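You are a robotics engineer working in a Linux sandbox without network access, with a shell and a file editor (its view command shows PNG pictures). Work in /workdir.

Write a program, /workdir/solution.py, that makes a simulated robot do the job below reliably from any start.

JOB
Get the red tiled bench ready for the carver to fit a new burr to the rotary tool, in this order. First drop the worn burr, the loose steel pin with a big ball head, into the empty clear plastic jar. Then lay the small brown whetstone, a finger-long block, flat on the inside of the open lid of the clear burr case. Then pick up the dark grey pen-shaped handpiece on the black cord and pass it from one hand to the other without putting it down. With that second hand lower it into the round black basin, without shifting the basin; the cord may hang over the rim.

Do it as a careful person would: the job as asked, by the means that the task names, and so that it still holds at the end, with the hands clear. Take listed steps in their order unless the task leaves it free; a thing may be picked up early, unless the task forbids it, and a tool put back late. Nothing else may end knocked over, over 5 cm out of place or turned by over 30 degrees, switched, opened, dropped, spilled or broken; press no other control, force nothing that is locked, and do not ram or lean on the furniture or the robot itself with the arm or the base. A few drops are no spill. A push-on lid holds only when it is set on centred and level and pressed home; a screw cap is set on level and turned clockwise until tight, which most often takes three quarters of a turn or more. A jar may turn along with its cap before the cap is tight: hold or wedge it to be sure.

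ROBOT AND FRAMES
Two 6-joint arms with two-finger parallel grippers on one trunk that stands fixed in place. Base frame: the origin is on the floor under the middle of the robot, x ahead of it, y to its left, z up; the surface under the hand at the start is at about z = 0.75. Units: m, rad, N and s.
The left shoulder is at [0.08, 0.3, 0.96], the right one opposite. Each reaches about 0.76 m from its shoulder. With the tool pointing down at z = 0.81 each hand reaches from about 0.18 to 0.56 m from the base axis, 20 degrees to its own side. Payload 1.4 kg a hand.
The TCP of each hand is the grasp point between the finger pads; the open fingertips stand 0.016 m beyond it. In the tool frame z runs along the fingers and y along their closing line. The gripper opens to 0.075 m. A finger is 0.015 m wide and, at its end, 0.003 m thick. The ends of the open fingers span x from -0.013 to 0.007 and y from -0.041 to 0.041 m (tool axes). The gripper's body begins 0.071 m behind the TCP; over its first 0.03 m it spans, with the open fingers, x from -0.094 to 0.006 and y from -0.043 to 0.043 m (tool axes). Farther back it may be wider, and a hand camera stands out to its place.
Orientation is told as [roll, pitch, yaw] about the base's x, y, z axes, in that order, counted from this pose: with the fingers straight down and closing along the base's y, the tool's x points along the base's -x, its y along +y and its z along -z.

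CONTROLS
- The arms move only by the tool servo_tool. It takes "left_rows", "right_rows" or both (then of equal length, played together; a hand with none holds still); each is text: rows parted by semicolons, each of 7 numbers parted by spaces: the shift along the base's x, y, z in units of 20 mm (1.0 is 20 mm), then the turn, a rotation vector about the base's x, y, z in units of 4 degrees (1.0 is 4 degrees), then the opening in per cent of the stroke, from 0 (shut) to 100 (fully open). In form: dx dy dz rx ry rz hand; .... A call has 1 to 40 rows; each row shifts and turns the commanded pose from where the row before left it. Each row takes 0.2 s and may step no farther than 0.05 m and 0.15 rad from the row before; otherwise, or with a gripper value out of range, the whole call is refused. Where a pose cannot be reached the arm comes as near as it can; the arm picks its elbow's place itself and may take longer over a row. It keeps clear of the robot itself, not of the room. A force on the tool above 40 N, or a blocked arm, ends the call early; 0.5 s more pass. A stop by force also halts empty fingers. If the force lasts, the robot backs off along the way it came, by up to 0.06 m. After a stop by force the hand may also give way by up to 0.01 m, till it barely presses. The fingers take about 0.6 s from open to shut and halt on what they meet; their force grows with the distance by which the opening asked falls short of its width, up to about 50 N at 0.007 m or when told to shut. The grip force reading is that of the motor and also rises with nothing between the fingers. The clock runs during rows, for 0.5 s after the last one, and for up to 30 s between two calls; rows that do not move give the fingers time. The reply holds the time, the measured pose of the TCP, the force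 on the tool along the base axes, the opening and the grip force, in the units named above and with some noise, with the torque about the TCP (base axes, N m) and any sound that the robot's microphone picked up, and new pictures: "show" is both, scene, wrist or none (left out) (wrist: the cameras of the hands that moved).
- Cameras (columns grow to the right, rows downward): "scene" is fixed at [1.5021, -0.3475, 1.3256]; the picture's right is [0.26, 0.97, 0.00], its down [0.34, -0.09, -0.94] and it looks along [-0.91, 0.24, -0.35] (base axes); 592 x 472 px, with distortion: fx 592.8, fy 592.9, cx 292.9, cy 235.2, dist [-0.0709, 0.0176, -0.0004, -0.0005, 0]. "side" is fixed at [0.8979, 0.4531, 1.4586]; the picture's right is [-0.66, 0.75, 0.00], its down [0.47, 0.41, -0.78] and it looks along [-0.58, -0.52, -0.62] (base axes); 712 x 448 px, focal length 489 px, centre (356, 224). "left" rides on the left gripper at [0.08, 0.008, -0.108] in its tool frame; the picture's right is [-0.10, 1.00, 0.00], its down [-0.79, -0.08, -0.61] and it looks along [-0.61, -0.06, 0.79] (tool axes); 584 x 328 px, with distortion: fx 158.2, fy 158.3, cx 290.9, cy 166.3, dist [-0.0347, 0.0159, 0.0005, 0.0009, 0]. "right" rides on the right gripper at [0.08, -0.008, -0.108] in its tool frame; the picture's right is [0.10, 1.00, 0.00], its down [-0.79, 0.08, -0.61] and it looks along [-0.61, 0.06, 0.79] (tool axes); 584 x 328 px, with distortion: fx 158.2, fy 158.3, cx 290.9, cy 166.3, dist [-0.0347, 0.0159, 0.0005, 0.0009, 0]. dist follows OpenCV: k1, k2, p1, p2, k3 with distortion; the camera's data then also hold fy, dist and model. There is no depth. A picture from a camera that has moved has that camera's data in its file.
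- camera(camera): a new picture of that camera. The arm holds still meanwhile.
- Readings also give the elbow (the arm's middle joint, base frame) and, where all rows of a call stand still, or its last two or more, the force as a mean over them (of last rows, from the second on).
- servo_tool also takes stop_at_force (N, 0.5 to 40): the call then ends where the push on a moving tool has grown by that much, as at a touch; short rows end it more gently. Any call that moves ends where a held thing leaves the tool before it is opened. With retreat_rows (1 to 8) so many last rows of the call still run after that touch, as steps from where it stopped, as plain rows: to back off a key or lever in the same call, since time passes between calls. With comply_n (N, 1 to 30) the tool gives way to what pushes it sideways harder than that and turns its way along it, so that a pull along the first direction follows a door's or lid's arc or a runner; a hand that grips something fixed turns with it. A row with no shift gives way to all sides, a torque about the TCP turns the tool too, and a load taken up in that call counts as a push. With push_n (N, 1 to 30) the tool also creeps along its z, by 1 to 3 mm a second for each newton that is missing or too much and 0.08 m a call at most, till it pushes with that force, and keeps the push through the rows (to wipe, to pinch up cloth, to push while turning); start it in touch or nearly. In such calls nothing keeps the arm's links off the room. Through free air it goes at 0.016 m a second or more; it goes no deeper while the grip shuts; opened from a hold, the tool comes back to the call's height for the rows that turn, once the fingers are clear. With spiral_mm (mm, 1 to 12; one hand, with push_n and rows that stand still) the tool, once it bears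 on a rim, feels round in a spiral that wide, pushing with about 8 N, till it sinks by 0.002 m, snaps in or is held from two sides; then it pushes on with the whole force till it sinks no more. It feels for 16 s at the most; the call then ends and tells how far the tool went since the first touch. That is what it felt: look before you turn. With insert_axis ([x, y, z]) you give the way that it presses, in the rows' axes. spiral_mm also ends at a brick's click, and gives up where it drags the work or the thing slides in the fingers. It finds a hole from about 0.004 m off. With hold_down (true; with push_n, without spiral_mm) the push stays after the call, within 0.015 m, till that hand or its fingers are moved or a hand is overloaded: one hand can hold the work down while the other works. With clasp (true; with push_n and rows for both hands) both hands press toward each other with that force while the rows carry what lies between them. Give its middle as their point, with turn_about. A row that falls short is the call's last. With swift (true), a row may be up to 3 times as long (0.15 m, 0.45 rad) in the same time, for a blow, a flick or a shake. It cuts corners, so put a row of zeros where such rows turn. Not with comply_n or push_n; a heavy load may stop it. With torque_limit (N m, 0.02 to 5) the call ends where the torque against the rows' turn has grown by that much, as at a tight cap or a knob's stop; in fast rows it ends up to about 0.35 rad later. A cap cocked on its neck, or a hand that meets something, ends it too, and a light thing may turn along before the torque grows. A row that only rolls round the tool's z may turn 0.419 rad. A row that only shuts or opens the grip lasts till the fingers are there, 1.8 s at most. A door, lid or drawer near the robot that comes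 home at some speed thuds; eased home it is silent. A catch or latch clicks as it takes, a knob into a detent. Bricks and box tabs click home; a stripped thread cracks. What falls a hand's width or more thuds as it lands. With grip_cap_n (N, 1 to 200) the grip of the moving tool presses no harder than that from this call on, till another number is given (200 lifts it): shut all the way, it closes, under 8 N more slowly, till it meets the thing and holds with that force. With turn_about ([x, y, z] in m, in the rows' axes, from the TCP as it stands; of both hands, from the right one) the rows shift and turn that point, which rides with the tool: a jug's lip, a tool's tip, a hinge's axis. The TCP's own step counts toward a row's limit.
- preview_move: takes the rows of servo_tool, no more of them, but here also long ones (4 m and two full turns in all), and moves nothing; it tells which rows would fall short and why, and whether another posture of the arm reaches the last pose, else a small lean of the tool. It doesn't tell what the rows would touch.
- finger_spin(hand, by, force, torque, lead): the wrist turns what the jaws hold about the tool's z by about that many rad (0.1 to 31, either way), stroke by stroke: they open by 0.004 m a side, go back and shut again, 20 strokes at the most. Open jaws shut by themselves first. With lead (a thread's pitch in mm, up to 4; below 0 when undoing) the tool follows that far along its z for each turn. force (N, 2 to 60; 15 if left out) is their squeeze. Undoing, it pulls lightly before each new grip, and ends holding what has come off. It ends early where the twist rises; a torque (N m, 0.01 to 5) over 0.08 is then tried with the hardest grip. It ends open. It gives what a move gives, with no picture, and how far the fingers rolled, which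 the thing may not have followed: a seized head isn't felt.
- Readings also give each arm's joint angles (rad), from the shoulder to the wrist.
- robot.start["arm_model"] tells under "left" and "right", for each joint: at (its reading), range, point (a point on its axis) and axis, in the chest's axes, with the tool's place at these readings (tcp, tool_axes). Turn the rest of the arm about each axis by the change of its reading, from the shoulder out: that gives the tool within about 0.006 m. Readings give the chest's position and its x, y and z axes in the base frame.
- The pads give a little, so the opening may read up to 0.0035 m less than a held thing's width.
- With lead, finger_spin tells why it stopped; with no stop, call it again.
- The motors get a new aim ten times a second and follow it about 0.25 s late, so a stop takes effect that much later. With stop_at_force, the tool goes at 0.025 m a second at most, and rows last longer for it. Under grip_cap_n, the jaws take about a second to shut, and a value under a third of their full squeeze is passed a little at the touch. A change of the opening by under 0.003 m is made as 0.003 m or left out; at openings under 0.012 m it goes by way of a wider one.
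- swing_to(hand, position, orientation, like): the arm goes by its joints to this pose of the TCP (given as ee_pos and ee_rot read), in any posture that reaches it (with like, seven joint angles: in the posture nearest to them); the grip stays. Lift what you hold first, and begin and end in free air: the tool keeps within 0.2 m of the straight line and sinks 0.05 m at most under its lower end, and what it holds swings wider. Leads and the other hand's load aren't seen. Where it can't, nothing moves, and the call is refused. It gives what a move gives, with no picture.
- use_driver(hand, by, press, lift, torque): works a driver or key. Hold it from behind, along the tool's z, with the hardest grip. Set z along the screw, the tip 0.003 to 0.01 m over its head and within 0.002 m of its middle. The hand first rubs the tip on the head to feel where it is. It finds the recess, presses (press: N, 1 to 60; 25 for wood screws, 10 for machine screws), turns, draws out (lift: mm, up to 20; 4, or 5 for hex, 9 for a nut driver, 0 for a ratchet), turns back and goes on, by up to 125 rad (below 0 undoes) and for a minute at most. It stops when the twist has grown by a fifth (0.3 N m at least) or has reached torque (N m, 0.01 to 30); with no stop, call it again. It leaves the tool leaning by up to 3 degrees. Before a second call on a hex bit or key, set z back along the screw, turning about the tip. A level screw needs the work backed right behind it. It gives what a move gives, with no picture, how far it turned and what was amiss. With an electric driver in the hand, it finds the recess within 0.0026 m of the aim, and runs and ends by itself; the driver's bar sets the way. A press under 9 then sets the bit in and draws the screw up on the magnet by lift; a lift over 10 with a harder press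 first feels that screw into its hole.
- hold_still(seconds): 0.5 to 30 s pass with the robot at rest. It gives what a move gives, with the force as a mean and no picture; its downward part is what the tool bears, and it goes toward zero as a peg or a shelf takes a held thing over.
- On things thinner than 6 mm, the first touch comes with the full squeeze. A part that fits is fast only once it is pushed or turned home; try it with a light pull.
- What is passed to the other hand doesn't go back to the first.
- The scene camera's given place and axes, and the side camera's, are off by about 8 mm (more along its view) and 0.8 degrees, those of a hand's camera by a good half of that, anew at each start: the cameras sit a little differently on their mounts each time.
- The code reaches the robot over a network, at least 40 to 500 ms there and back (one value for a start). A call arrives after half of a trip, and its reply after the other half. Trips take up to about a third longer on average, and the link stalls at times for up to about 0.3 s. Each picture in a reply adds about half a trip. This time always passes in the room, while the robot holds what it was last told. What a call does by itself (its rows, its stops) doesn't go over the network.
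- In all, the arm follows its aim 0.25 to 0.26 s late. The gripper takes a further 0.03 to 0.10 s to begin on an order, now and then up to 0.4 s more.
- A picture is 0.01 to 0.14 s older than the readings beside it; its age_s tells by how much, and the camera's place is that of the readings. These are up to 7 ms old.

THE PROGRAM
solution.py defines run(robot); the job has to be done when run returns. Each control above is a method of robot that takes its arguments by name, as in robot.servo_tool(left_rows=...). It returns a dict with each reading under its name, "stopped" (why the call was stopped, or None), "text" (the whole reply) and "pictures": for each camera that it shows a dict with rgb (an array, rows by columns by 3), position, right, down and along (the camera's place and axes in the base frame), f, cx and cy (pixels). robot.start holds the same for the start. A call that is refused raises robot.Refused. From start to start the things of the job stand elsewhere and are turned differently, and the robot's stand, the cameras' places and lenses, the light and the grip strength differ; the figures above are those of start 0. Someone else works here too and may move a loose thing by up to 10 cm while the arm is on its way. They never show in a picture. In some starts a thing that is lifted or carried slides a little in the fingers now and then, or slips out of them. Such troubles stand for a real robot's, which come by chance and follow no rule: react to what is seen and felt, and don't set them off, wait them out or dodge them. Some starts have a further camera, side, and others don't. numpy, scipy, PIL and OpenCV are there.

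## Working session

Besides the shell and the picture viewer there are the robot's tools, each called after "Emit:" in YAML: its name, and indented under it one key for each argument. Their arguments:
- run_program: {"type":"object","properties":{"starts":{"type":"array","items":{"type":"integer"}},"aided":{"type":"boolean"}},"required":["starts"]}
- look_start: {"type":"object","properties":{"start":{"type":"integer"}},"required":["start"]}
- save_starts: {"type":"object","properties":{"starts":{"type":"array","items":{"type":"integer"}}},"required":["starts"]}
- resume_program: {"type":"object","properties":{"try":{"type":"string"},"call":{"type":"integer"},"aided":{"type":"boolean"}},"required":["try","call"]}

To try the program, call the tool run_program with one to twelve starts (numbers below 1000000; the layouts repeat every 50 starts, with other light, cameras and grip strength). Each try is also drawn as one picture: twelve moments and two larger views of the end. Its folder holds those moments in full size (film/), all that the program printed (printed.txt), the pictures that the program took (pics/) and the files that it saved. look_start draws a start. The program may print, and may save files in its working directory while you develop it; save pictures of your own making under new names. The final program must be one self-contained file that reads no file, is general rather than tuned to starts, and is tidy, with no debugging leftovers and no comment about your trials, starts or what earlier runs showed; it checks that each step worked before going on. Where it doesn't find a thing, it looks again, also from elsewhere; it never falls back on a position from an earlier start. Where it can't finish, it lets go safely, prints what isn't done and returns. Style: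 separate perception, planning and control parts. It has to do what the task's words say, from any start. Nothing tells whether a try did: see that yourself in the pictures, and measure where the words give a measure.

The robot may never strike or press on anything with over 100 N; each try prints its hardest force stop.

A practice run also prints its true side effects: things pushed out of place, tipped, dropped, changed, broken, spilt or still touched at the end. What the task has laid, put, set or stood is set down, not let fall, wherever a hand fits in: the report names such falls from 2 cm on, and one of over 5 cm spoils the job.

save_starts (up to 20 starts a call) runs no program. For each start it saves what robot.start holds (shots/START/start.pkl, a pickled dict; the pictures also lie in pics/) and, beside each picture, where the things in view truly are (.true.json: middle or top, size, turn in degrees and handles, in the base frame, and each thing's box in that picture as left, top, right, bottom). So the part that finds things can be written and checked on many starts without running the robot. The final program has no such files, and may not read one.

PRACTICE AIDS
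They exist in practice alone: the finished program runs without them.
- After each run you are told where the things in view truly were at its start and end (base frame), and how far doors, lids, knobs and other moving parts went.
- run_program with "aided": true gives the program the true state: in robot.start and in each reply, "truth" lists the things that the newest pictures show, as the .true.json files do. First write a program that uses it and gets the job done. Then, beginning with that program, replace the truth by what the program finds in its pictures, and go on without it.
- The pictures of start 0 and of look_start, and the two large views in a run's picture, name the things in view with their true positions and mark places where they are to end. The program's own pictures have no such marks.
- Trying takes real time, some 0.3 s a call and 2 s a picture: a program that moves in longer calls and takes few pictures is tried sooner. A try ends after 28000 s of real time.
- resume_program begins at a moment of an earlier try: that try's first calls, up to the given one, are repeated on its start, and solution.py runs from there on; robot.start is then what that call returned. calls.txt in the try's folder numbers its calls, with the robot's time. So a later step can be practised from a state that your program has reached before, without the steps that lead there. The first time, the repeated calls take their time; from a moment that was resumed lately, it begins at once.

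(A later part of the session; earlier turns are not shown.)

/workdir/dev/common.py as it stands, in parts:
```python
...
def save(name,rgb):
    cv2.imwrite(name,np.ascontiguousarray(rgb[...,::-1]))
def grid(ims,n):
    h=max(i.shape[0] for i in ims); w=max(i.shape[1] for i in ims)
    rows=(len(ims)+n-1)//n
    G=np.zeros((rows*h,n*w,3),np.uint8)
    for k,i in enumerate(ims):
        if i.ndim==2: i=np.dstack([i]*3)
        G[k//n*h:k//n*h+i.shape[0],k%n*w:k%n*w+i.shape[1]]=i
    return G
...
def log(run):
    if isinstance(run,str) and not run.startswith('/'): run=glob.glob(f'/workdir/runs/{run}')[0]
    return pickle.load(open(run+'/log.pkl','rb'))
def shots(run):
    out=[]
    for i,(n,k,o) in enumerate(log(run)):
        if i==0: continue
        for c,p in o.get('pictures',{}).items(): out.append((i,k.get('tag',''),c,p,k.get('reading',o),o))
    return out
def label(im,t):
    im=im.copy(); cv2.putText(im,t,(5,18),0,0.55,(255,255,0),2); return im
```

```bash
cd /workdir && cat runs/005_start26/notes.txt | head -40; ls runs/005_start26; cat > /tmp/a.py <<'E'
import sys; sys.path.insert(0,'/workdir/dev')
from common import *
for s in (0,2,3,6,10,19,22,26):
    L=log(f'005_start{s}')
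    last={}
    print('start',s)
    for i,(n,k,o) in enumerate(L):
        for t in o.get('truth',[]):
            c=np.array(t.get('centre',t.get('top'))); key=t['name']+('_top' if 'top' in t else '')
            if key in last and np.linalg.norm(c-last[key][1])>0.004 and t['name'] not in('rotary handpiece',) and 'cord' not in t['name']:
                print('   ',key,last[key][0],last[key][1],'->',i,k.get('tag'),c,t.get('yaw'))
            last[key]=((i,k.get('tag')),c)
E
python /tmp/a.py
```

```text
above burr t 26.5 [ 0.4055 -0.1201  0.789 ] lag [-0.9 -1.2 -1.4] [0. 0. 0.] op 0.0263 0.1 [0.0, -1.0, -0.2] [-0.02, -0.01, -0.03]
True
touch t 39.1 [ 0.4066 -0.1202  0.7662] lag [2.8 0.7 9.8] [ 0.01 -0.02  0.  ] op 0.0263 0.1 [-0.7, 0.0, 4.4] [-0.09, 0.04, -0.07]
closed t 41.1 [ 0.4057 -0.1231  0.7657] lag [ 1.9 -2.2  9.3] [-0.   -0.01  0.  ] op 0.0014 50.0 [-1.4, -2.0, 3.1] [0.03, -0.03, -0.05]
lifted t 43.0 [ 0.4013 -0.1248  0.7843] lag [-2.5 -3.9 -7.1] [-0.01  0.01  0.  ] op 0.0014 50.4 [-0.1, -0.4, -2.0] [-0.01, -0.05, -0.03]
in jar t 51.2 [ 0.4968 -0.2997  0.8621] lag [0.8 0.6 6.1] [ 0.   -0.39  0.  ] op 0.0014 49.8 [0.8, -0.1, 1.4] [-0.01, 0.03, -0.02]
burr Thing(xy=array([ 0.495, -0.297]), yaw=-0.24434609527920625, score=0.0, height=0.757)
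above stone t 73.7 [0.3598 0.3472 0.8035] lag [-2.9  0.7 -3.9] [ 0.   -0.11  0.23] op 0.0551 0.0 [1.5, 0.8, -1.7] [0.03, 0.03, -0.02]
pitch 6.000000000000001
True
touch t 81.6 [0.3617 0.3466 0.7806] lag [5.9 2.2 7.7] [-0.   -0.13  0.23] op 0.0547 0.0 [2.0, 2.3, 6.3] [-0.17, 0.09, -0.03]
closed t 83.7 [0.3624 0.3437 0.7801] lag [ 6.6 -0.7  7.2] [-0.02 -0.14  0.23] op 0.0 34.6 [0.9, 0.7, 5.1] [-0.09, 0.1, -0.01]
lifted t 85.8 [0.3534 0.3434 0.8078] lag [-2.4 -1.  -5.1] [-0.01 -0.11  0.23] op 0.0 34.1 [-0.3, -0.9, -2.7] [-0.02, -0.07, 0.01]
True
touch t 105.0 [0.5084 0.2815 0.77  ] lag [ 3.  -0.2  8.6] [ 0.26 -0.1  -1.6 ] op 0.0 34.2 [-5.0, 0.2, 4.7] [-0.01, 0.03, -0.04]
stone Thing(xy=array([0.333, 0.338]), yaw=-2.775073510670984, score=0.0, height=0.757)
above pen t 130.1 [ 0.5829 -0.1603  0.8056] lag [-1.2  1.1  5.5] [-0.   -0.26  0.  ] op 0.0598 0.0 [-14.0, -3.0, 0.0] [0.0, -0.08, -0.04]
True
touch t 140.4 [ 0.5807 -0.1607  0.7669] lag [-1.6 -0.4 11.8] [-0.   -0.26  0.  ] op 0.0598 0.0 [-6.2, -1.2, 3.1] [-0.1, 0.0, -0.07]
closed t 142.4 [ 0.5828 -0.16    0.7672] lag [ 0.5  0.3 12.1] [ 0.   -0.26  0.  ] op 0.0281 50.1 [-5.4, -1.6, 3.0] [0.04, 0.08, 0.06]
lifted t 144.5 [ 0.5771 -0.1619  0.7852] lag [-5.2 -1.6 -9.9] [-0.01 -0.23  0.  ] op 0.0281 50.1 [-8.2, -2.9, -3.0] [0.0, -0.13, 0.02]
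offer t 151.5 [ 0.5108 -0.1326  0.8756] lag [  1.   -2.  -17.1] [ 0.97 -0.14 -0.22] op 0.0281 49.6 [1.4, 1.1, -4.2] [-0.12, -0.03, -0.08]
pen Thing(xy=array([ 0.466, -0.13 ]), yaw=-0.0872664625997166, score=0.0, height=0.879) [ 0.47  -0.13   0.875]
slack 0.5025078186132026 0.34229091150418
around t 161.4 [ 0.4302 -0.1297  0.8748] lag [1.2 2.1 2.3] [-0.96 -0.03  0.04] op 0.0749 0.1 [-4.7, 3.2, 0.4] [0.0, 0.03, -0.09]
closed t 163.9 [ 0.4321 -0.1352  0.8827] lag [ 3.1 -3.4 10.2] [-0.99 -0.04  0.03] op 0.0252 50.1 [2.1, -0.9, 1.9] [0.02, 0.04, -0.09]
closed t 163.9 [ 0.5119 -0.1332  0.8761] lag [  2.1  -2.6 -16.6] [ 0.97 -0.15 -0.22] op 0.0281 50.8 [-0.1, 1.2, -4.9] [-0.02, -0.1, 0.01]
released t 168.4 [ 0.4291 -0.1294  0.8747] lag [ 0.1  2.4 -9.8] [-0.94 -0.02  0.05] op 0.0252 50.2 [3.8, -2.1, -2.4] [-0.13, 0.04, -0.11]
released t 168.4 [ 0.5127 -0.1323  0.879 ] lag [ 1.6 -0.1 -3.7] [ 0.98 -0.16 -0.22] op 0.0745 0.0 [1.1, 0.8, -1.3] [-0.08, -0.08, -0.02]
pen Thing(xy=array([ 0.464, -0.122]), yaw=-0.10471975511965992, score=0.0, height=0.868)
over basin t 180.2 [0.479  0.0613 0.8841] lag [ -8.   -0.3 -19.2] [-0.01 -0.42 -0.04] op 0.0252 49.8 [5.1, -3.6, -1.6] [0.01, 0.17, 0.03]
pen Thing(xy=array([0.505, 0.06 ]), yaw=2.3911010752322315, score=0.0, height=0.898)
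in basin t 184.1 [0.4812 0.0704 0.8216] lag [-7.7 -0.9 -5.7] [ 0.   -0.44  0.  ] op 0.0252 50.1 [-0.8, -0.6, -0.9] [0.04, 0.14, -0.08]
in basin2 t 185.8 [0.4827 0.0692 0.8021] lag [-7.2 -1.7 -4. ] [-0.   -0.44  0.  ] op 0.0252 49.9 [-0.5, 0.0, -0.1] [0.01, 0.15, -0.06]
True
touch t 194.7 [0.4822 0.0705 0.7743] lag [-5.7  1.2 -0.2] [ 0.   -0.44  0.  ] op 0.0252 50.1 [-1.3, 1.1, 1.5] [-0.01, 0.2, -0.03]
pen Thing(xy=array([0.509, 0.072]), yaw=2.426007660272118, score=0.0, height=0.79)
pen Thing(xy=array([0.51 , 0.074]), yaw=0.9424777960769379, score=0.0, height=0.781)
calls.txt
film
film.png
log.pkl
notes.txt
pics
printed.txt
solution.py
start 0
    cone burr (0, None) [0.593 0.262 0.772] -> 0 None [0.59  0.233 0.77 ] -90.0
    cone burr (0, None) [0.59  0.233 0.77 ] -> 1  [0.593 0.262 0.772] -90.0
    ball burr (0, None) [0.589 0.244 0.769] -> 4 survey2 [0.591 0.273 0.771] -90.0
    ball burr (4, 'survey2') [0.591 0.273 0.771] -> 5  [0.589 0.215 0.769] -90.0
    flame burr (3, '') [0.59  0.256 0.77 ] -> 5  [0.59  0.227 0.77 ] -90.0
    drum burr (2, 'survey1') [0.59 0.25 0.77] -> 5  [0.589 0.192 0.769] -90.0
    cone burr (2, 'survey1') [0.593 0.262 0.772] -> 5  [0.59  0.233 0.77 ] -90.0
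    flame burr (5, '') [0.59  0.227 0.77 ] -> 5  [0.593 0.198 0.772] -90.0
    flame burr (5, '') [0.593 0.198 0.772] -> 6 survey1 [0.59  0.227 0.77 ] -90.0
    flame burr (6, 'survey1') [0.59  0.227 0.77 ] -> 6 survey1 [0.593 0.198 0.772] -90.0
    drum burr (6, 'survey1') [0.589 0.192 0.769] -> 7  [0.593 0.221 0.772] -90.0
    ball burr (7, '') [0.589 0.215 0.769] -> 7  [0.592 0.186 0.771] -90.0
    drum burr (7, '') [0.593 0.221 0.772] -> 7  [0.589 0.192 0.769] -90.0
    flame burr (7, '') [0.593 0.198 0.772] -> 7  [0.59  0.227 0.77 ] -90.0
    needle burr (6, 'survey1') [0.593 0.239 0.772] -> 7  [0.593 0.181 0.772] -90.0
    drum burr (7, '') [0.589 0.192 0.769] -> 8 survey2 [0.593 0.221 0.772] -90.0
    flame burr (7, '') [0.59  0.227 0.77 ] -> 8 survey2 [0.593 0.198 0.772] -90.0
    ball burr (7, '') [0.592 0.186 0.771] -> 8 survey2 [0.589 0.215 0.769] -90.0
    ball burr (8, 'survey2') [0.589 0.215 0.769] -> 8 survey2 [0.592 0.186 0.771] -90.0
    drum burr (8, 'survey2') [0.593 0.221 0.772] -> 8 survey2 [0.589 0.192 0.769] -90.0
    flame burr (8, 'survey2') [0.593 0.198 0.772] -> 8 survey2 [0.59  0.227 0.77 ] -90.0
    ball burr (8, 'survey2') [0.592 0.186 0.771] -> 9  [0.591 0.273 0.771] -90.0
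    drum burr (8, 'survey2') [0.589 0.192 0.769] -> 9  [0.593 0.279 0.772] -90.0
    flame burr (8, 'survey2') [0.59  0.227 0.77 ] -> 9  [0.59  0.256 0.77 ] -90.0
    cone burr (8, 'survey2') [0.59  0.233 0.77 ] -> 10  [0.593 0.262 0.772] -90.0
    round burr (26, '') [ 0.406 -0.17   0.753] -> 27  [ 0.403 -0.171  0.775] -90.0
    round burr (28, 'burr held') [ 0.403 -0.171  0.775] -> 29  [ 0.501 -0.347  0.911] -92.0
    round burr (30, 'jar far') [ 0.501 -0.347  0.911] -> 31  [ 0.501 -0.349  0.869] -99.0
    round burr (31, '') [ 0.501 -0.349  0.869] -> 32  [ 0.496 -0.349  0.867] -99.0
    round burr (33, 'jar near') [ 0.496 -0.349  0.867] -> 34  [ 0.501 -0.351  0.852] -99.0
    round burr (35, 'jar in') [ 0.501 -0.351  0.852] -> 36  [ 0.495 -0.351  0.757] -90.0
    needle burr (8, 'survey2') [0.593 0.181 0.772] -> 40 jar check [0.591 0.268 0.771] -90.0
    ball burr (41, '') [0.591 0.273 0.771] -> 42  [0.589 0.244 0.769] -90.0
    drum burr (41, '') [0.593 0.279 0.772] -> 42  [0.59 0.25 0.77] -90.0
    needle burr (42, '') [0.591 0.268 0.771] -> 42  [0.593 0.239 0.772] -90.0
    needle burr (42, '') [0.593 0.239 0.772] -> 43 stone far [0.591 0.268 0.771] -90.0
    needle burr (43, 'stone far') [0.591 0.268 0.771] -> 43 stone far [0.593 0.239 0.772] -90.0
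    needle burr (43, 'stone far') [0.593 0.239 0.772] -> 44  [0.591 0.268 0.771] -90.0
    needle burr (44, '') [0.591 0.268 0.771] -> 44  [0.593 0.239 0.772] -90.0
    needle burr (44, '') [0.593 0.239 0.772] -> 45  [0.591 0.268 0.771] -90.0
    needle burr (45, '') [0.591 0.268 0.771] -> 45  [0.593 0.239 0.772] -90.0
    needle burr (45, '') [0.593 0.239 0.772] -> 46 stone near [0.591 0.268 0.771] -90.0
    needle burr (46, 'stone near') [0.591 0.268 0.771] -> 46 stone near [0.593 0.239 0.772] -90.0
    needle burr (46, 'stone near') [0.593 0.239 0.772] -> 47  [0.591 0.268 0.771] -90.0
    needle burr (47, '') [0.591 0.268 0.771] -> 47  [0.593 0.239 0.772] -90.0
    needle burr (47, '') [0.593 0.239 0.772] -> 48  [0.591 0.268 0.771] -90.0
    needle burr (48, '') [0.591 0.268 0.771] -> 48  [0.593 0.239 0.772] -90.0
    needle burr (48, '') [0.593 0.239 0.772] -> 49  [0.591 0.268 0.771] -90.0
    needle burr (49, '') [0.591 0.268 0.771] -> 49  [0.593 0.239 0.772] -90.0
    needle burr (49, '') [0.593 0.239 0.772] -> 50  [0.591 0.268 0.771] -90.0
    needle burr (50, '') [0.591 0.268 0.771] -> 50  [0.593 0.239 0.772] -90.0
    needle burr (50, '') [0.593 0.239 0.772] -> 51  [0.591 0.268 0.771] -90.0
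    needle burr (51, '') [0.591 0.268 0.771] -> 51  [0.593 0.239 0.772] -90.0
    needle burr (51, '') [0.593 0.239 0.772] -> 52  [0.591 0.268 0.771] -90.0
    needle burr (52, '') [0.591 0.268 0.771] -> 52  [0.593 0.239 0.772] -90.0
    needle burr (52, '') [0.593 0.239 0.772] -> 53  [0.591 0.268 0.771] -90.0
    needle burr (53, '') [0.591 0.268 0.771] -> 53  [0.593 0.239 0.772] -90.0
    needle burr (53, '') [0.593 0.239 0.772] -> 54  [0.591 0.268 0.771] -90.0
    needle burr (54, '') [0.591 0.268 0.771] -> 54  [0.593 0.239 0.772] -90.0
    needle burr (54, '') [0.593 0.239 0.772] -> 55  [0.591 0.268 0.771] -90.0
    needle burr (55, '') [0.591 0.268 0.771] -> 55  [0.593 0.239 0.772] -90.0
    needle burr (55, '') [0.593 0.239 0.772] -> 56  [0.591 0.268 0.771] -90.0
    needle burr (56, '') [0.591 0.268 0.771] -> 56  [0.593 0.239 0.772] -90.0
    small whetstone (56, '') [0.321 0.265 0.757] -> 57  [0.315 0.266 0.786] 94.0
    needle burr (56, '') [0.593 0.239 0.772] -> 57  [0.591 0.268 0.771] -90.0
    needle burr (57, '') [0.591 0.268 0.771] -> 57  [0.593 0.239 0.772] -90.0
    needle burr (57, '') [0.593 0.239 0.772] -> 58 stone held [0.591 0.268 0.771] -90.0
    needle burr (58, 'stone held') [0.591 0.268 0.771] -> 58 stone held [0.593 0.239 0.772] -90.0
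    small whetstone (58, 'stone held') [0.315 0.266 0.786] -> 59  [0.514 0.226 0.881] 134.0
    drum burr (58, 'stone held') [0.59 0.25 0.77] -> 59  [0.593 0.221 0.772] -90.0
    flame burr (58, 'stone held') [0.59  0.256 0.77 ] -> 59  [0.59  0.227 0.77 ] -90.0
    cone burr (41, '') [0.593 0.262 0.772] -> 59  [0.59  0.233 0.77 ] -90.0
    ball burr (58, 'stone held') [0.589 0.244 0.769] -> 59  [0.589 0.215 0.769] -90.0
    ball burr (59, '') [0.589 0.215 0.769] -> 59  [0.589 0.244 0.769] -90.0
    drum burr (59, '') [0.593 0.221 0.772] -> 59  [0.59 0.25 0.77] -90.0
    flame burr (59, '') [0.59  0.227 0.77 ] -> 59  [0.59  0.256 0.77 ] -90.0
    drum burr (59, '') [0.59 0.25 0.77] -> 60 lid far [0.593 0.221 0.772] -90.0
    flame burr (59, '') [0.59  0.256 0.77 ] -> 60 lid far [0.59  0.227 0.77 ] -90.0
    ball burr (59, '') [0.589 0.244 0.769] -> 60 lid far [0.589 0.215 0.769] -90.0
    ball burr (60, 'lid far') [0.589 0.215 0.769] -> 60 lid far [0.589 0.244 0.769] -90.0
    drum burr (60, 'lid far') [0.593 0.221 0.772] -> 60 lid far [0.59 0.25 0.77] -90.0
    flame burr (60, 'lid far') [0.59  0.227 0.77 ] -> 60 lid far [0.59  0.256 0.77 ] -90.0
    small whetstone (60, 'lid far') [0.514 0.226 0.881] -> 61  [0.51  0.231 0.801] 91.0
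    flame burr (60, 'lid far') [0.59  0.256 0.77 ] -> 61  [0.59  0.227 0.77 ] -90.0
    ball burr (61, '') [0.589 0.244 0.769] -> 61  [0.589 0.215 0.769] -90.0
    flame burr (61, '') [0.59  0.227 0.77 ] -> 61  [0.59  0.256 0.77 ] -90.0
    drum burr (61, '') [0.59 0.25 0.77] -> 61  [0.593 0.221 0.772] -90.0
    small whetstone (61, '') [0.51  0.231 0.801] -> 62  [0.511 0.229 0.797] 90.0
    flame burr (61, '') [0.59  0.256 0.77 ] -> 62  [0.59  0.227 0.77 ] -90.0
    ball burr (61, '') [0.589 0.215 0.769] -> 62  [0.589 0.244 0.769] -90.0
    ball burr (62, '') [0.589 0.244 0.769] -> 62  [0.589 0.215 0.769] -90.0
    drum burr (61, '') [0.593 0.221 0.772] -> 62  [0.59 0.25 0.77] -90.0
    flame burr (62, '') [0.59  0.227 0.77 ] -> 62  [0.59  0.256 0.77 ] -90.0
    drum burr (62, '') [0.59 0.25 0.77] -> 62  [0.593 0.221 0.772] -90.0
    flame burr (62, '') [0.59  0.256 0.77 ] -> 63 lid near [0.59  0.227 0.77 ] -90.0
    ball burr (62, '') [0.589 0.215 0.769] -> 63 lid near [0.589 0.244 0.769] -90.0
    ball burr (63, 'lid near') [0.589 0.244 0.769] -> 63 lid near [0.589 0.215 0.769] -90.0
    drum burr (62, '') [0.593 0.221 0.772] -> 63 lid near [0.59 0.25 0.77] -90.0
    flame burr (63, 'lid near') [0.59  0.227 0.77 ] -> 63 lid near [0.59  0.256 0.77 ] -90.0
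    drum burr (63, 'lid near') [0.59 0.25 0.77] -> 63 lid near [0.593 0.221 0.772] -90.0
    small whetstone (63, 'lid near') [0.511 0.229 0.797] -> 64  [0.511 0.229 0.772] 89.0
    flame burr (63, 'lid near') [0.59  0.256 0.77 ] -> 64  [0.59  0.227 0.77 ] -90.0
    ball burr (63, 'lid near') [0.589 0.215 0.769] -> 64  [0.589 0.244 0.769] -90.0
    ball burr (64, '') [0.589 0.244 0.769] -> 64  [0.589 0.215 0.769] -90.0
    drum burr (63, 'lid near') [0.593 0.221 0.772] -> 64  [0.59 0.25 0.77] -90.0
    flame burr (64, '') [0.59  0.227 0.77 ] -> 64  [0.59  0.256 0.77 ] -90.0
    flame burr (64, '') [0.59  0.256 0.77 ] -> 65  [0.59  0.227 0.77 ] -90.0
    ball burr (64, '') [0.589 0.215 0.769] -> 65  [0.589 0.244 0.769] -90.0
    ball burr (65, '') [0.589 0.244 0.769] -> 65  [0.589 0.215 0.769] -90.0
    flame burr (65, '') [0.59  0.227 0.77 ] -> 65  [0.59  0.256 0.77 ] -90.0
    flame burr (65, '') [0.59  0.256 0.77 ] -> 66  [0.59  0.227 0.77 ] -90.0
    ball burr (65, '') [0.589 0.215 0.769] -> 66  [0.589 0.244 0.769] -90.0
    ball burr (66, '') [0.589 0.244 0.769] -> 66  [0.589 0.215 0.769] -90.0
    flame burr (66, '') [0.59  0.227 0.77 ] -> 66  [0.59  0.256 0.77 ] -90.0
    flame burr (66, '') [0.59  0.256 0.77 ] -> 67  [0.59  0.227 0.77 ] -90.0
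    ball burr (66, '') [0.589 0.215 0.769] -> 67  [0.589 0.244 0.769] -90.0
    ball burr (67, '') [0.589 0.244 0.769] -> 67  [0.589 0.215 0.769] -90.0
    flame burr (67, '') [0.59  0.227 0.77 ] -> 67  [0.59  0.256 0.77 ] -90.0
    flame burr (67, '') [0.59  0.256 0.77 ] -> 68  [0.59  0.227 0.77 ] -90.0
    ball burr (67, '') [0.589 0.215 0.769] -> 68  [0.589 0.244 0.769] -90.0
    ball burr (68, '') [0.589 0.244 0.769] -> 68  [0.589 0.215 0.769] -90.0
    flame burr (68, '') [0.59  0.227 0.77 ] -> 68  [0.59  0.256 0.77 ] -90.0
    flame burr (68, '') [0.59  0.256 0.77 ] -> 69  [0.59  0.227 0.77 ] -90.0
    ball burr (68, '') [0.589 0.215 0.769] -> 69  [0.589 0.244 0.769] -90.0
    ball burr (69, '') [0.589 0.244 0.769] -> 69  [0.589 0.215 0.769] -90.0
    flame burr (69, '') [0.59  0.227 0.77 ] -> 69  [0.59  0.256 0.77 ] -90.0
    flame burr (69, '') [0.59  0.256 0.77 ] -> 70  [0.59  0.227 0.77 ] -90.0
    ball burr (69, '') [0.589 0.215 0.769] -> 70  [0.589 0.244 0.769] -90.0
    ball burr (70, '') [0.589 0.244 0.769] -> 70  [0.589 0.215 0.769] -90.0
    flame burr (70, '') [0.59  0.227 0.77 ] -> 70  [0.59  0.256 0.77 ] -90.0
    small whetstone (70, '') [0.511 0.229 0.765] -> 71  [0.514 0.229 0.761] 89.0
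    flame burr (70, '') [0.59  0.256 0.77 ] -> 71  [0.59  0.227 0.77 ] -90.0
    ball burr (70, '') [0.589 0.215 0.769] -> 71  [0.589 0.244 0.769] -90.0
    ball burr (71, '') [0.589 0.244 0.769] -> 71  [0.589 0.215 0.769] -90.0
    flame burr (71, '') [0.59  0.227 0.77 ] -> 71  [0.59  0.256 0.77 ] -90.0
    flame burr (71, '') [0.59  0.256 0.77 ] -> 72  [0.59  0.227 0.77 ] -90.0
    ball burr (71, '') [0.589 0.215 0.769] -> 72  [0.589 0.244 0.769] -90.0
< truncated lines 185-2351 >
...] -> 65 lid near [0.593 0.271 0.772] -90.0
    flame burr (65, 'lid near') [0.59  0.277 0.77 ] -> 65 lid near [0.59  0.306 0.77 ] -90.0
    flame burr (65, 'lid near') [0.59  0.306 0.77 ] -> 66  [0.59  0.277 0.77 ] -90.0
    ball burr (65, 'lid near') [0.589 0.294 0.769] -> 66  [0.589 0.265 0.769] -90.0
    ball burr (66, '') [0.589 0.265 0.769] -> 66  [0.589 0.294 0.769] -90.0
    drum burr (65, 'lid near') [0.593 0.271 0.772] -> 66  [0.59 0.3  0.77] -90.0
    flame burr (66, '') [0.59  0.277 0.77 ] -> 66  [0.59  0.306 0.77 ] -90.0
    flame burr (66, '') [0.59  0.306 0.77 ] -> 67  [0.59  0.277 0.77 ] -90.0
    ball burr (66, '') [0.589 0.294 0.769] -> 67  [0.589 0.265 0.769] -90.0
    ball burr (67, '') [0.589 0.265 0.769] -> 67  [0.589 0.294 0.769] -90.0
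    flame burr (67, '') [0.59  0.277 0.77 ] -> 67  [0.59  0.306 0.77 ] -90.0
    flame burr (67, '') [0.59  0.306 0.77 ] -> 68  [0.59  0.277 0.77 ] -90.0
    ball burr (67, '') [0.589 0.294 0.769] -> 68  [0.589 0.265 0.769] -90.0
    ball burr (68, '') [0.589 0.265 0.769] -> 68  [0.589 0.294 0.769] -90.0
    flame burr (68, '') [0.59  0.277 0.77 ] -> 68  [0.59  0.306 0.77 ] -90.0
    flame burr (68, '') [0.59  0.306 0.77 ] -> 69  [0.59  0.277 0.77 ] -90.0
    ball burr (68, '') [0.589 0.294 0.769] -> 69  [0.589 0.265 0.769] -90.0
    ball burr (69, '') [0.589 0.265 0.769] -> 69  [0.589 0.294 0.769] -90.0
    flame burr (69, '') [0.59  0.277 0.77 ] -> 69  [0.59  0.306 0.77 ] -90.0
    flame burr (69, '') [0.59  0.306 0.77 ] -> 70  [0.59  0.277 0.77 ] -90.0
    ball burr (69, '') [0.589 0.294 0.769] -> 70  [0.589 0.265 0.769] -90.0
    ball burr (70, '') [0.589 0.265 0.769] -> 70  [0.589 0.294 0.769] -90.0
    flame burr (70, '') [0.59  0.277 0.77 ] -> 70  [0.59  0.306 0.77 ] -90.0
    flame burr (70, '') [0.59  0.306 0.77 ] -> 71  [0.591 0.277 0.77 ] -90.0
    ball burr (70, '') [0.589 0.294 0.769] -> 71  [0.59  0.265 0.769] -90.0
    ball burr (71, '') [0.59  0.265 0.769] -> 71  [0.59  0.294 0.769] -90.0
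    flame burr (71, '') [0.591 0.277 0.77 ] -> 71  [0.591 0.306 0.77 ] -90.0
    flame burr (71, '') [0.591 0.306 0.77 ] -> 72  [0.591 0.277 0.77 ] -90.0
    ball burr (71, '') [0.59  0.294 0.769] -> 72  [0.59  0.265 0.769] -90.0
    ball burr (72, '') [0.59  0.265 0.769] -> 72  [0.59  0.294 0.769] -90.0
    flame burr (72, '') [0.591 0.277 0.77 ] -> 72  [0.591 0.306 0.77 ] -90.0
    flame burr (72, '') [0.591 0.306 0.77 ] -> 73  [0.588 0.277 0.77 ] -90.0
    ball burr (72, '') [0.59  0.294 0.769] -> 73  [0.587 0.266 0.769] -90.0
    ball burr (73, '') [0.587 0.266 0.769] -> 73  [0.587 0.295 0.769] -90.0
    drum burr (73, '') [0.588 0.301 0.77 ] -> 73  [0.592 0.272 0.772] -90.0
    burr case lid_top (73, '') [0.511 0.28  0.754] -> 74  [0.499 0.282 0.754] -90.0
    burr case lid (73, '') [0.511 0.28  0.753] -> 74  [0.499 0.282 0.753] None
    burr rack (73, '') [0.578 0.28  0.762] -> 74  [0.566 0.281 0.762] None
    flame burr (73, '') [0.588 0.277 0.77 ] -> 74  [0.576 0.278 0.77 ] -90.0
    cone burr (73, '') [0.588 0.283 0.77 ] -> 74  [0.576 0.284 0.77 ] -90.0
    needle burr (73, '') [0.592 0.289 0.772] -> 74  [0.58  0.29  0.772] -91.0
    ball burr (73, '') [0.587 0.295 0.769] -> 74  [0.575 0.267 0.769] -90.0
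    ball burr (74, '') [0.575 0.267 0.769] -> 74  [0.575 0.296 0.769] -91.0
    drum burr (73, '') [0.592 0.272 0.772] -> 74  [0.576 0.301 0.77 ] -90.0
    drum burr (74, '') [0.576 0.301 0.77 ] -> 74  [0.58  0.273 0.772] -90.0
    flame burr (74, '') [0.576 0.278 0.77 ] -> 74  [0.577 0.307 0.77 ] -90.0
    flame burr (74, '') [0.577 0.307 0.77 ] -> 75  [0.576 0.278 0.77 ] -90.0
    ball burr (74, '') [0.575 0.296 0.769] -> 75  [0.575 0.267 0.769] -90.0
    ball burr (75, '') [0.575 0.267 0.769] -> 75  [0.575 0.296 0.769] -91.0
    drum burr (74, '') [0.58  0.273 0.772] -> 75  [0.576 0.301 0.77 ] -90.0
    drum burr (75, '') [0.576 0.301 0.77 ] -> 75  [0.58  0.273 0.772] -90.0
    flame burr (75, '') [0.576 0.278 0.77 ] -> 75  [0.577 0.307 0.77 ] -90.0
    flame burr (75, '') [0.577 0.307 0.77 ] -> 76  [0.576 0.278 0.77 ] -90.0
    ball burr (75, '') [0.575 0.296 0.769] -> 76  [0.575 0.267 0.769] -90.0
    ball burr (76, '') [0.575 0.267 0.769] -> 76  [0.575 0.296 0.769] -91.0
    flame burr (76, '') [0.576 0.278 0.77 ] -> 76  [0.579 0.25  0.772] -90.0
    drum burr (76, '') [0.58  0.273 0.772] -> 76  [0.576 0.301 0.77 ] -90.0
    flame burr (76, '') [0.579 0.25  0.772] -> 76  [0.577 0.307 0.77 ] -90.0
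    drum burr (76, '') [0.576 0.301 0.77 ] -> 76  [0.575 0.244 0.769] -90.0
    drum burr (76, '') [0.575 0.244 0.769] -> 77 lid check [0.58  0.273 0.772] -90.0
    flame burr (76, '') [0.577 0.307 0.77 ] -> 77 lid check [0.576 0.278 0.77 ] -90.0
    ball burr (76, '') [0.575 0.296 0.769] -> 77 lid check [0.575 0.267 0.769] -90.0
    ball burr (77, 'lid check') [0.575 0.267 0.769] -> 77 lid check [0.575 0.296 0.769] -91.0
    flame burr (77, 'lid check') [0.576 0.278 0.77 ] -> 77 lid check [0.579 0.25  0.772] -90.0
    drum burr (77, 'lid check') [0.58  0.273 0.772] -> 77 lid check [0.576 0.301 0.77 ] -90.0
    flame burr (77, 'lid check') [0.579 0.25  0.772] -> 77 lid check [0.577 0.307 0.77 ] -90.0
    drum burr (77, 'lid check') [0.576 0.301 0.77 ] -> 77 lid check [0.575 0.244 0.769] -90.0
    flame burr (77, 'lid check') [0.577 0.307 0.77 ] -> 78  [0.576 0.278 0.77 ] -90.0
    ball burr (77, 'lid check') [0.575 0.296 0.769] -> 78  [0.575 0.267 0.769] -90.0
    ball burr (78, '') [0.575 0.267 0.769] -> 78  [0.575 0.296 0.769] -91.0
    drum burr (77, 'lid check') [0.575 0.244 0.769] -> 78  [0.576 0.301 0.77 ] -90.0
    flame burr (78, '') [0.576 0.278 0.77 ] -> 78  [0.577 0.307 0.77 ] -90.0
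    flame burr (78, '') [0.577 0.307 0.77 ] -> 79  [0.576 0.278 0.77 ] -90.0
    ball burr (78, '') [0.575 0.296 0.769] -> 79  [0.575 0.267 0.769] -90.0
    ball burr (79, '') [0.575 0.267 0.769] -> 79  [0.575 0.296 0.769] -91.0
    ball burr (79, '') [0.575 0.296 0.769] -> 80 pen far [0.575 0.267 0.769] -90.0
    ball burr (80, 'pen far') [0.575 0.267 0.769] -> 80 pen far [0.575 0.296 0.769] -91.0
    ball burr (80, 'pen far') [0.575 0.296 0.769] -> 81  [0.575 0.267 0.769] -90.0
    ball burr (81, '') [0.575 0.267 0.769] -> 81  [0.575 0.296 0.769] -91.0
    collet ring (94, '') [ 0.542 -0.159  0.763] -> 95  [ 0.536 -0.161  0.782] None
    collet ring (96, 'pen held') [ 0.536 -0.161  0.782] -> 97  [ 0.536 -0.161  0.828] None
    collet ring (97, '') [ 0.536 -0.161  0.828] -> 98  [ 0.469 -0.132  0.867] None
    ball burr (81, '') [0.575 0.296 0.769] -> 98  [0.575 0.267 0.769] -90.0
    collet ring (98, '') [ 0.469 -0.132  0.867] -> 99  [ 0.467 -0.13   0.877] None
    needle burr (101, 'pen offer') [0.58  0.29  0.772] -> 102  [0.579 0.232 0.772] -90.0
    ball burr (101, 'pen offer') [0.575 0.267 0.769] -> 102  [0.578 0.238 0.771] -90.0
    drum burr (78, '') [0.576 0.301 0.77 ] -> 102  [0.575 0.244 0.769] -90.0
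    flame burr (101, 'pen offer') [0.576 0.278 0.77 ] -> 102  [0.579 0.25  0.772] -90.0
    collet ring (113, '') [ 0.468 -0.129  0.878] -> 114  [ 0.465 -0.122  0.868] None
    collet ring (117, '') [ 0.464 -0.122  0.867] -> 118  [ 0.457 -0.084  0.883] None
    collet ring (119, 'take held') [ 0.457 -0.084  0.883] -> 120  [0.506 0.06  0.898] None
    ball burr (120, '') [0.578 0.238 0.771] -> 120  [0.575 0.267 0.769] -90.0
    drum burr (120, '') [0.575 0.244 0.769] -> 120  [0.58  0.273 0.772] -90.0
    ball burr (120, '') [0.575 0.267 0.769] -> 121 basin far [0.578 0.238 0.771] -90.0
    drum burr (120, '') [0.58  0.273 0.772] -> 121 basin far [0.575 0.244 0.769] -90.0
    ball burr (121, 'basin far') [0.578 0.238 0.771] -> 121 basin far [0.575 0.267 0.769] -90.0
    drum burr (121, 'basin far') [0.575 0.244 0.769] -> 121 basin far [0.58  0.273 0.772] -90.0
    collet ring (121, 'basin far') [0.506 0.06  0.898] -> 122  [0.51  0.069 0.858] None
    ball burr (121, 'basin far') [0.575 0.267 0.769] -> 122  [0.578 0.238 0.771] -90.0
    drum burr (121, 'basin far') [0.58  0.273 0.772] -> 122  [0.575 0.244 0.769] -90.0
    ball burr (122, '') [0.578 0.238 0.771] -> 122  [0.575 0.267 0.769] -90.0
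    drum burr (122, '') [0.575 0.244 0.769] -> 122  [0.58  0.273 0.772] -90.0
    collet ring (122, '') [0.51  0.069 0.858] -> 123  [0.508 0.07  0.837] None
    ball burr (122, '') [0.575 0.267 0.769] -> 123  [0.578 0.238 0.771] -90.0
    drum burr (122, '') [0.58  0.273 0.772] -> 123  [0.575 0.244 0.769] -90.0
    ball burr (123, '') [0.578 0.238 0.771] -> 123  [0.575 0.267 0.769] -90.0
    drum burr (123, '') [0.575 0.244 0.769] -> 123  [0.58  0.273 0.772] -90.0
    ball burr (123, '') [0.575 0.267 0.769] -> 124 basin near [0.578 0.238 0.771] -90.0
    drum burr (123, '') [0.58  0.273 0.772] -> 124 basin near [0.575 0.244 0.769] -90.0
    ball burr (124, 'basin near') [0.578 0.238 0.771] -> 124 basin near [0.575 0.267 0.769] -90.0
    drum burr (124, 'basin near') [0.575 0.244 0.769] -> 124 basin near [0.58  0.273 0.772] -90.0
    collet ring (124, 'basin near') [0.508 0.07  0.837] -> 125  [0.51  0.07  0.818] None
    ball burr (124, 'basin near') [0.575 0.267 0.769] -> 125  [0.578 0.238 0.771] -90.0
    drum burr (124, 'basin near') [0.58  0.273 0.772] -> 125  [0.575 0.244 0.769] -90.0
    ball burr (125, '') [0.578 0.238 0.771] -> 125  [0.575 0.267 0.769] -90.0
    drum burr (125, '') [0.575 0.244 0.769] -> 125  [0.58  0.273 0.772] -90.0
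    collet ring (125, '') [0.51  0.07  0.818] -> 126  [0.511 0.071 0.799] None
    ball burr (125, '') [0.575 0.267 0.769] -> 126  [0.578 0.238 0.771] -90.0
    drum burr (125, '') [0.58  0.273 0.772] -> 126  [0.575 0.244 0.769] -90.0
    ball burr (126, '') [0.578 0.238 0.771] -> 126  [0.575 0.267 0.769] -90.0
    drum burr (126, '') [0.575 0.244 0.769] -> 126  [0.58  0.273 0.772] -90.0
    ball burr (126, '') [0.575 0.267 0.769] -> 127  [0.578 0.238 0.771] -90.0
    drum burr (126, '') [0.58  0.273 0.772] -> 127  [0.575 0.244 0.769] -90.0
    ball burr (127, '') [0.578 0.238 0.771] -> 127  [0.575 0.267 0.769] -90.0
    drum burr (127, '') [0.575 0.244 0.769] -> 127  [0.58  0.273 0.772] -90.0
    collet ring (127, '') [0.51  0.072 0.796] -> 128  [0.509 0.073 0.792] None
    ball burr (127, '') [0.575 0.267 0.769] -> 128  [0.578 0.238 0.771] -90.0
    drum burr (127, '') [0.58  0.273 0.772] -> 128  [0.575 0.244 0.769] -90.0
    ball burr (128, '') [0.578 0.238 0.771] -> 128  [0.575 0.267 0.769] -90.0
    drum burr (128, '') [0.575 0.244 0.769] -> 128  [0.58  0.273 0.772] -90.0
    ball burr (128, '') [0.575 0.267 0.769] -> 129  [0.578 0.238 0.771] -90.0
    drum burr (128, '') [0.58  0.273 0.772] -> 129  [0.575 0.244 0.769] -90.0
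    ball burr (129, '') [0.578 0.238 0.771] -> 129  [0.575 0.267 0.769] -90.0
    drum burr (129, '') [0.575 0.244 0.769] -> 129  [0.58  0.273 0.772] -90.0
    ball burr (129, '') [0.575 0.267 0.769] -> 130  [0.578 0.238 0.771] -90.0
    drum burr (129, '') [0.58  0.273 0.772] -> 130  [0.575 0.244 0.769] -90.0
    ball burr (130, '') [0.578 0.238 0.771] -> 130  [0.575 0.267 0.769] -90.0
    drum burr (130, '') [0.575 0.244 0.769] -> 130  [0.58  0.273 0.772] -90.0
    ball burr (130, '') [0.575 0.267 0.769] -> 131  [0.578 0.238 0.771] -90.0
    drum burr (130, '') [0.58  0.273 0.772] -> 131  [0.575 0.244 0.769] -90.0
    ball burr (131, '') [0.578 0.238 0.771] -> 131  [0.575 0.267 0.769] -90.0
    drum burr (131, '') [0.575 0.244 0.769] -> 131  [0.58  0.273 0.772] -90.0
    ball burr (131, '') [0.575 0.267 0.769] -> 132  [0.578 0.238 0.771] -90.0
    drum burr (131, '') [0.58  0.273 0.772] -> 132  [0.575 0.244 0.769] -90.0
    ball burr (132, '') [0.578 0.238 0.771] -> 132  [0.575 0.267 0.769] -90.0
    drum burr (132, '') [0.575 0.244 0.769] -> 132  [0.58  0.273 0.772] -90.0
    ball burr (132, '') [0.575 0.267 0.769] -> 133 basin touch [0.578 0.238 0.771] -90.0
    drum burr (132, '') [0.58  0.273 0.772] -> 133 basin touch [0.575 0.244 0.769] -90.0
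    ball burr (133, 'basin touch') [0.578 0.238 0.771] -> 133 basin touch [0.575 0.267 0.769] -90.0
    drum burr (133, 'basin touch') [0.575 0.244 0.769] -> 133 basin touch [0.58  0.273 0.772] -90.0
    collet ring (133, 'basin touch') [0.51  0.072 0.79 ] -> 134  [0.511 0.073 0.781] None
    ball burr (133, 'basin touch') [0.575 0.267 0.769] -> 134  [0.578 0.238 0.771] -90.0
    drum burr (133, 'basin touch') [0.58  0.273 0.772] -> 134  [0.575 0.244 0.769] -90.0
    ball burr (134, '') [0.578 0.238 0.771] -> 134  [0.575 0.267 0.769] -90.0
    drum burr (134, '') [0.575 0.244 0.769] -> 134  [0.58  0.273 0.772] -90.0
    ball burr (134, '') [0.575 0.267 0.769] -> 135  [0.578 0.238 0.771] -90.0
    drum burr (134, '') [0.58  0.273 0.772] -> 135  [0.575 0.244 0.769] -90.0
    ball burr (135, '') [0.578 0.238 0.771] -> 135  [0.575 0.267 0.769] -90.0
    drum burr (135, '') [0.575 0.244 0.769] -> 135  [0.58  0.273 0.772] -90.0
    ball burr (135, '') [0.575 0.267 0.769] -> 136  [0.578 0.238 0.771] -90.0
    drum burr (135, '') [0.58  0.273 0.772] -> 136  [0.575 0.244 0.769] -90.0
    ball burr (136, '') [0.578 0.238 0.771] -> 136  [0.575 0.267 0.769] -90.0
    drum burr (136, '') [0.575 0.244 0.769] -> 136  [0.58  0.273 0.772] -90.0
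    ball burr (136, '') [0.575 0.267 0.769] -> 137  [0.578 0.238 0.771] -90.0
    drum burr (136, '') [0.58  0.273 0.772] -> 137  [0.575 0.244 0.769] -90.0
    ball burr (137, '') [0.578 0.238 0.771] -> 137  [0.575 0.267 0.769] -90.0
    drum burr (137, '') [0.575 0.244 0.769] -> 137  [0.58  0.273 0.772] -90.0
    flame burr (137, '') [0.579 0.25  0.772] -> 137  [0.576 0.278 0.77 ] -90.0
    ball burr (137, '') [0.575 0.267 0.769] -> 138 basin check [0.578 0.238 0.771] -90.0
    drum burr (137, '') [0.58  0.273 0.772] -> 138 basin check [0.575 0.244 0.769] -90.0
    flame burr (137, '') [0.576 0.278 0.77 ] -> 138 basin check [0.579 0.25  0.772] -90.0
    ball burr (138, 'basin check') [0.578 0.238 0.771] -> 138 basin check [0.575 0.267 0.769] -90.0
    drum burr (138, 'basin check') [0.575 0.244 0.769] -> 138 basin check [0.58  0.273 0.772] -90.0
    flame burr (138, 'basin check') [0.579 0.25  0.772] -> 138 basin check [0.576 0.278 0.77 ] -90.0
    ball burr (138, 'basin check') [0.575 0.267 0.769] -> 139 basin [0.578 0.238 0.771] -90.0
    drum burr (138, 'basin check') [0.58  0.273 0.772] -> 139 basin [0.575 0.244 0.769] -90.0
    flame burr (138, 'basin check') [0.576 0.278 0.77 ] -> 139 basin [0.579 0.25  0.772] -90.0
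    ball burr (139, 'basin') [0.578 0.238 0.771] -> 139 basin [0.575 0.267 0.769] -90.0
    drum burr (139, 'basin') [0.575 0.244 0.769] -> 139 basin [0.58  0.273 0.772] -90.0
    flame burr (139, 'basin') [0.579 0.25  0.772] -> 139 basin [0.576 0.278 0.77 ] -90.0
    drum burr (139, 'basin') [0.58  0.273 0.772] -> 140  [0.575 0.244 0.769] -90.0
    flame burr (139, 'basin') [0.576 0.278 0.77 ] -> 140  [0.579 0.25  0.772] -90.0
    ball burr (140, '') [0.575 0.267 0.769] -> 140  [0.578 0.238 0.771] -90.0
    flame burr (140, '') [0.579 0.25  0.772] -> 140  [0.576 0.278 0.77 ] -90.0
```

```bash
cd /workdir && cat > /tmp/a.py <<'E'
import sys; sys.path.insert(0,'/workdir/dev')
from common import *
def tr(run,name,lo=0,hi=999):
    L=log(run); last=None
    for i,(n,k,o) in enumerate(L):
        if not lo<=i<=hi: continue
        for t in o.get('truth',[]):
            if t['name']==name and 'centre' in t:
                c=np.array(t['centre'])
                if last is None or np.linalg.norm(c-last)>0.003:
                    print('  ',i,k.get('tag'),o.get('time_s'),c,t.get('yaw'), o.get('left_ee_pos'))
                    last=c
print('26'); tr('005_start26','small whetstone')
print('2'); tr('005_start2','round burr')
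print('3'); tr('005_start3','round burr')
E
python /tmp/a.py | cut -c1-150 | head -40
```

```text
26
   0 None 0.0 [0.402 0.392 0.757] -170.0 [0.3979, 0.299, 0.8852]
   47  69.2 [0.363 0.349 0.757] -167.0 [0.4025, 0.3929, 0.8133]
   49  71.6 [0.337 0.32  0.757] -167.0 [0.3563, 0.3453, 0.7958]
   58  83.7 [0.333 0.338 0.757] -159.0 [0.3624, 0.3437, 0.7801]
2
   0 None 0.0 [ 0.356 -0.17   0.753] -90.0 [0.3981, 0.3028, 0.8857]
   26  44.9 [ 0.35  -0.173  0.775] -93.0 [0.3313, 0.3003, 0.9486]
   28  49.9 [ 0.452 -0.349  0.909] -94.0 [0.3312, 0.3003, 0.9486]
   30  52.4 [ 0.449 -0.349  0.869] -102.0 [0.3311, 0.3003, 0.9486]
   31  53.7 [ 0.446 -0.348  0.866] -102.0 [0.3311, 0.3003, 0.9486]
   33  56.1 [ 0.449 -0.349  0.846] -102.0 [0.3311, 0.3003, 0.9484]
   35  58.8 [ 0.445 -0.35   0.757] -103.0 [0.3311, 0.3003, 0.9484]
3
   0 None 0.0 [ 0.456 -0.12   0.753] -90.0 [0.238, 0.1361, 1.0339]
   25  40.2 [ 0.452 -0.124  0.77 ] -90.0 [0.3319, 0.2997, 0.9482]
   27  45.0 [ 0.553 -0.301  0.912] -96.0 [0.332, 0.2997, 0.948]
   29  46.6 [ 0.55  -0.301  0.868] -99.0 [0.3319, 0.2997, 0.948]
   31  48.7 [ 0.548 -0.301  0.843] -98.0 [0.3319, 0.2996, 0.948]
   33  51.0 [ 0.551 -0.3    0.757] -88.0 [0.3319, 0.2996, 0.9481]
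```

```bash
cd /workdir && cat > /tmp/a.py <<'E'
import sys; sys.path.insert(0,'/workdir/dev')
from common import *
S=shots('005_start0')
ims=[label(p['rgb'],f'{i} {tag} {c}') for i,tag,c,p,rd,o in S if c!='scene']
print(len(ims))
save('/tmp/g1.png',grid(ims[:12],3)); save('/tmp/g2.png',grid(ims[12:24],3));save('/tmp/g3.png',grid(ims[24:],3))
E
python /tmp/a.py
```

```text
33
```

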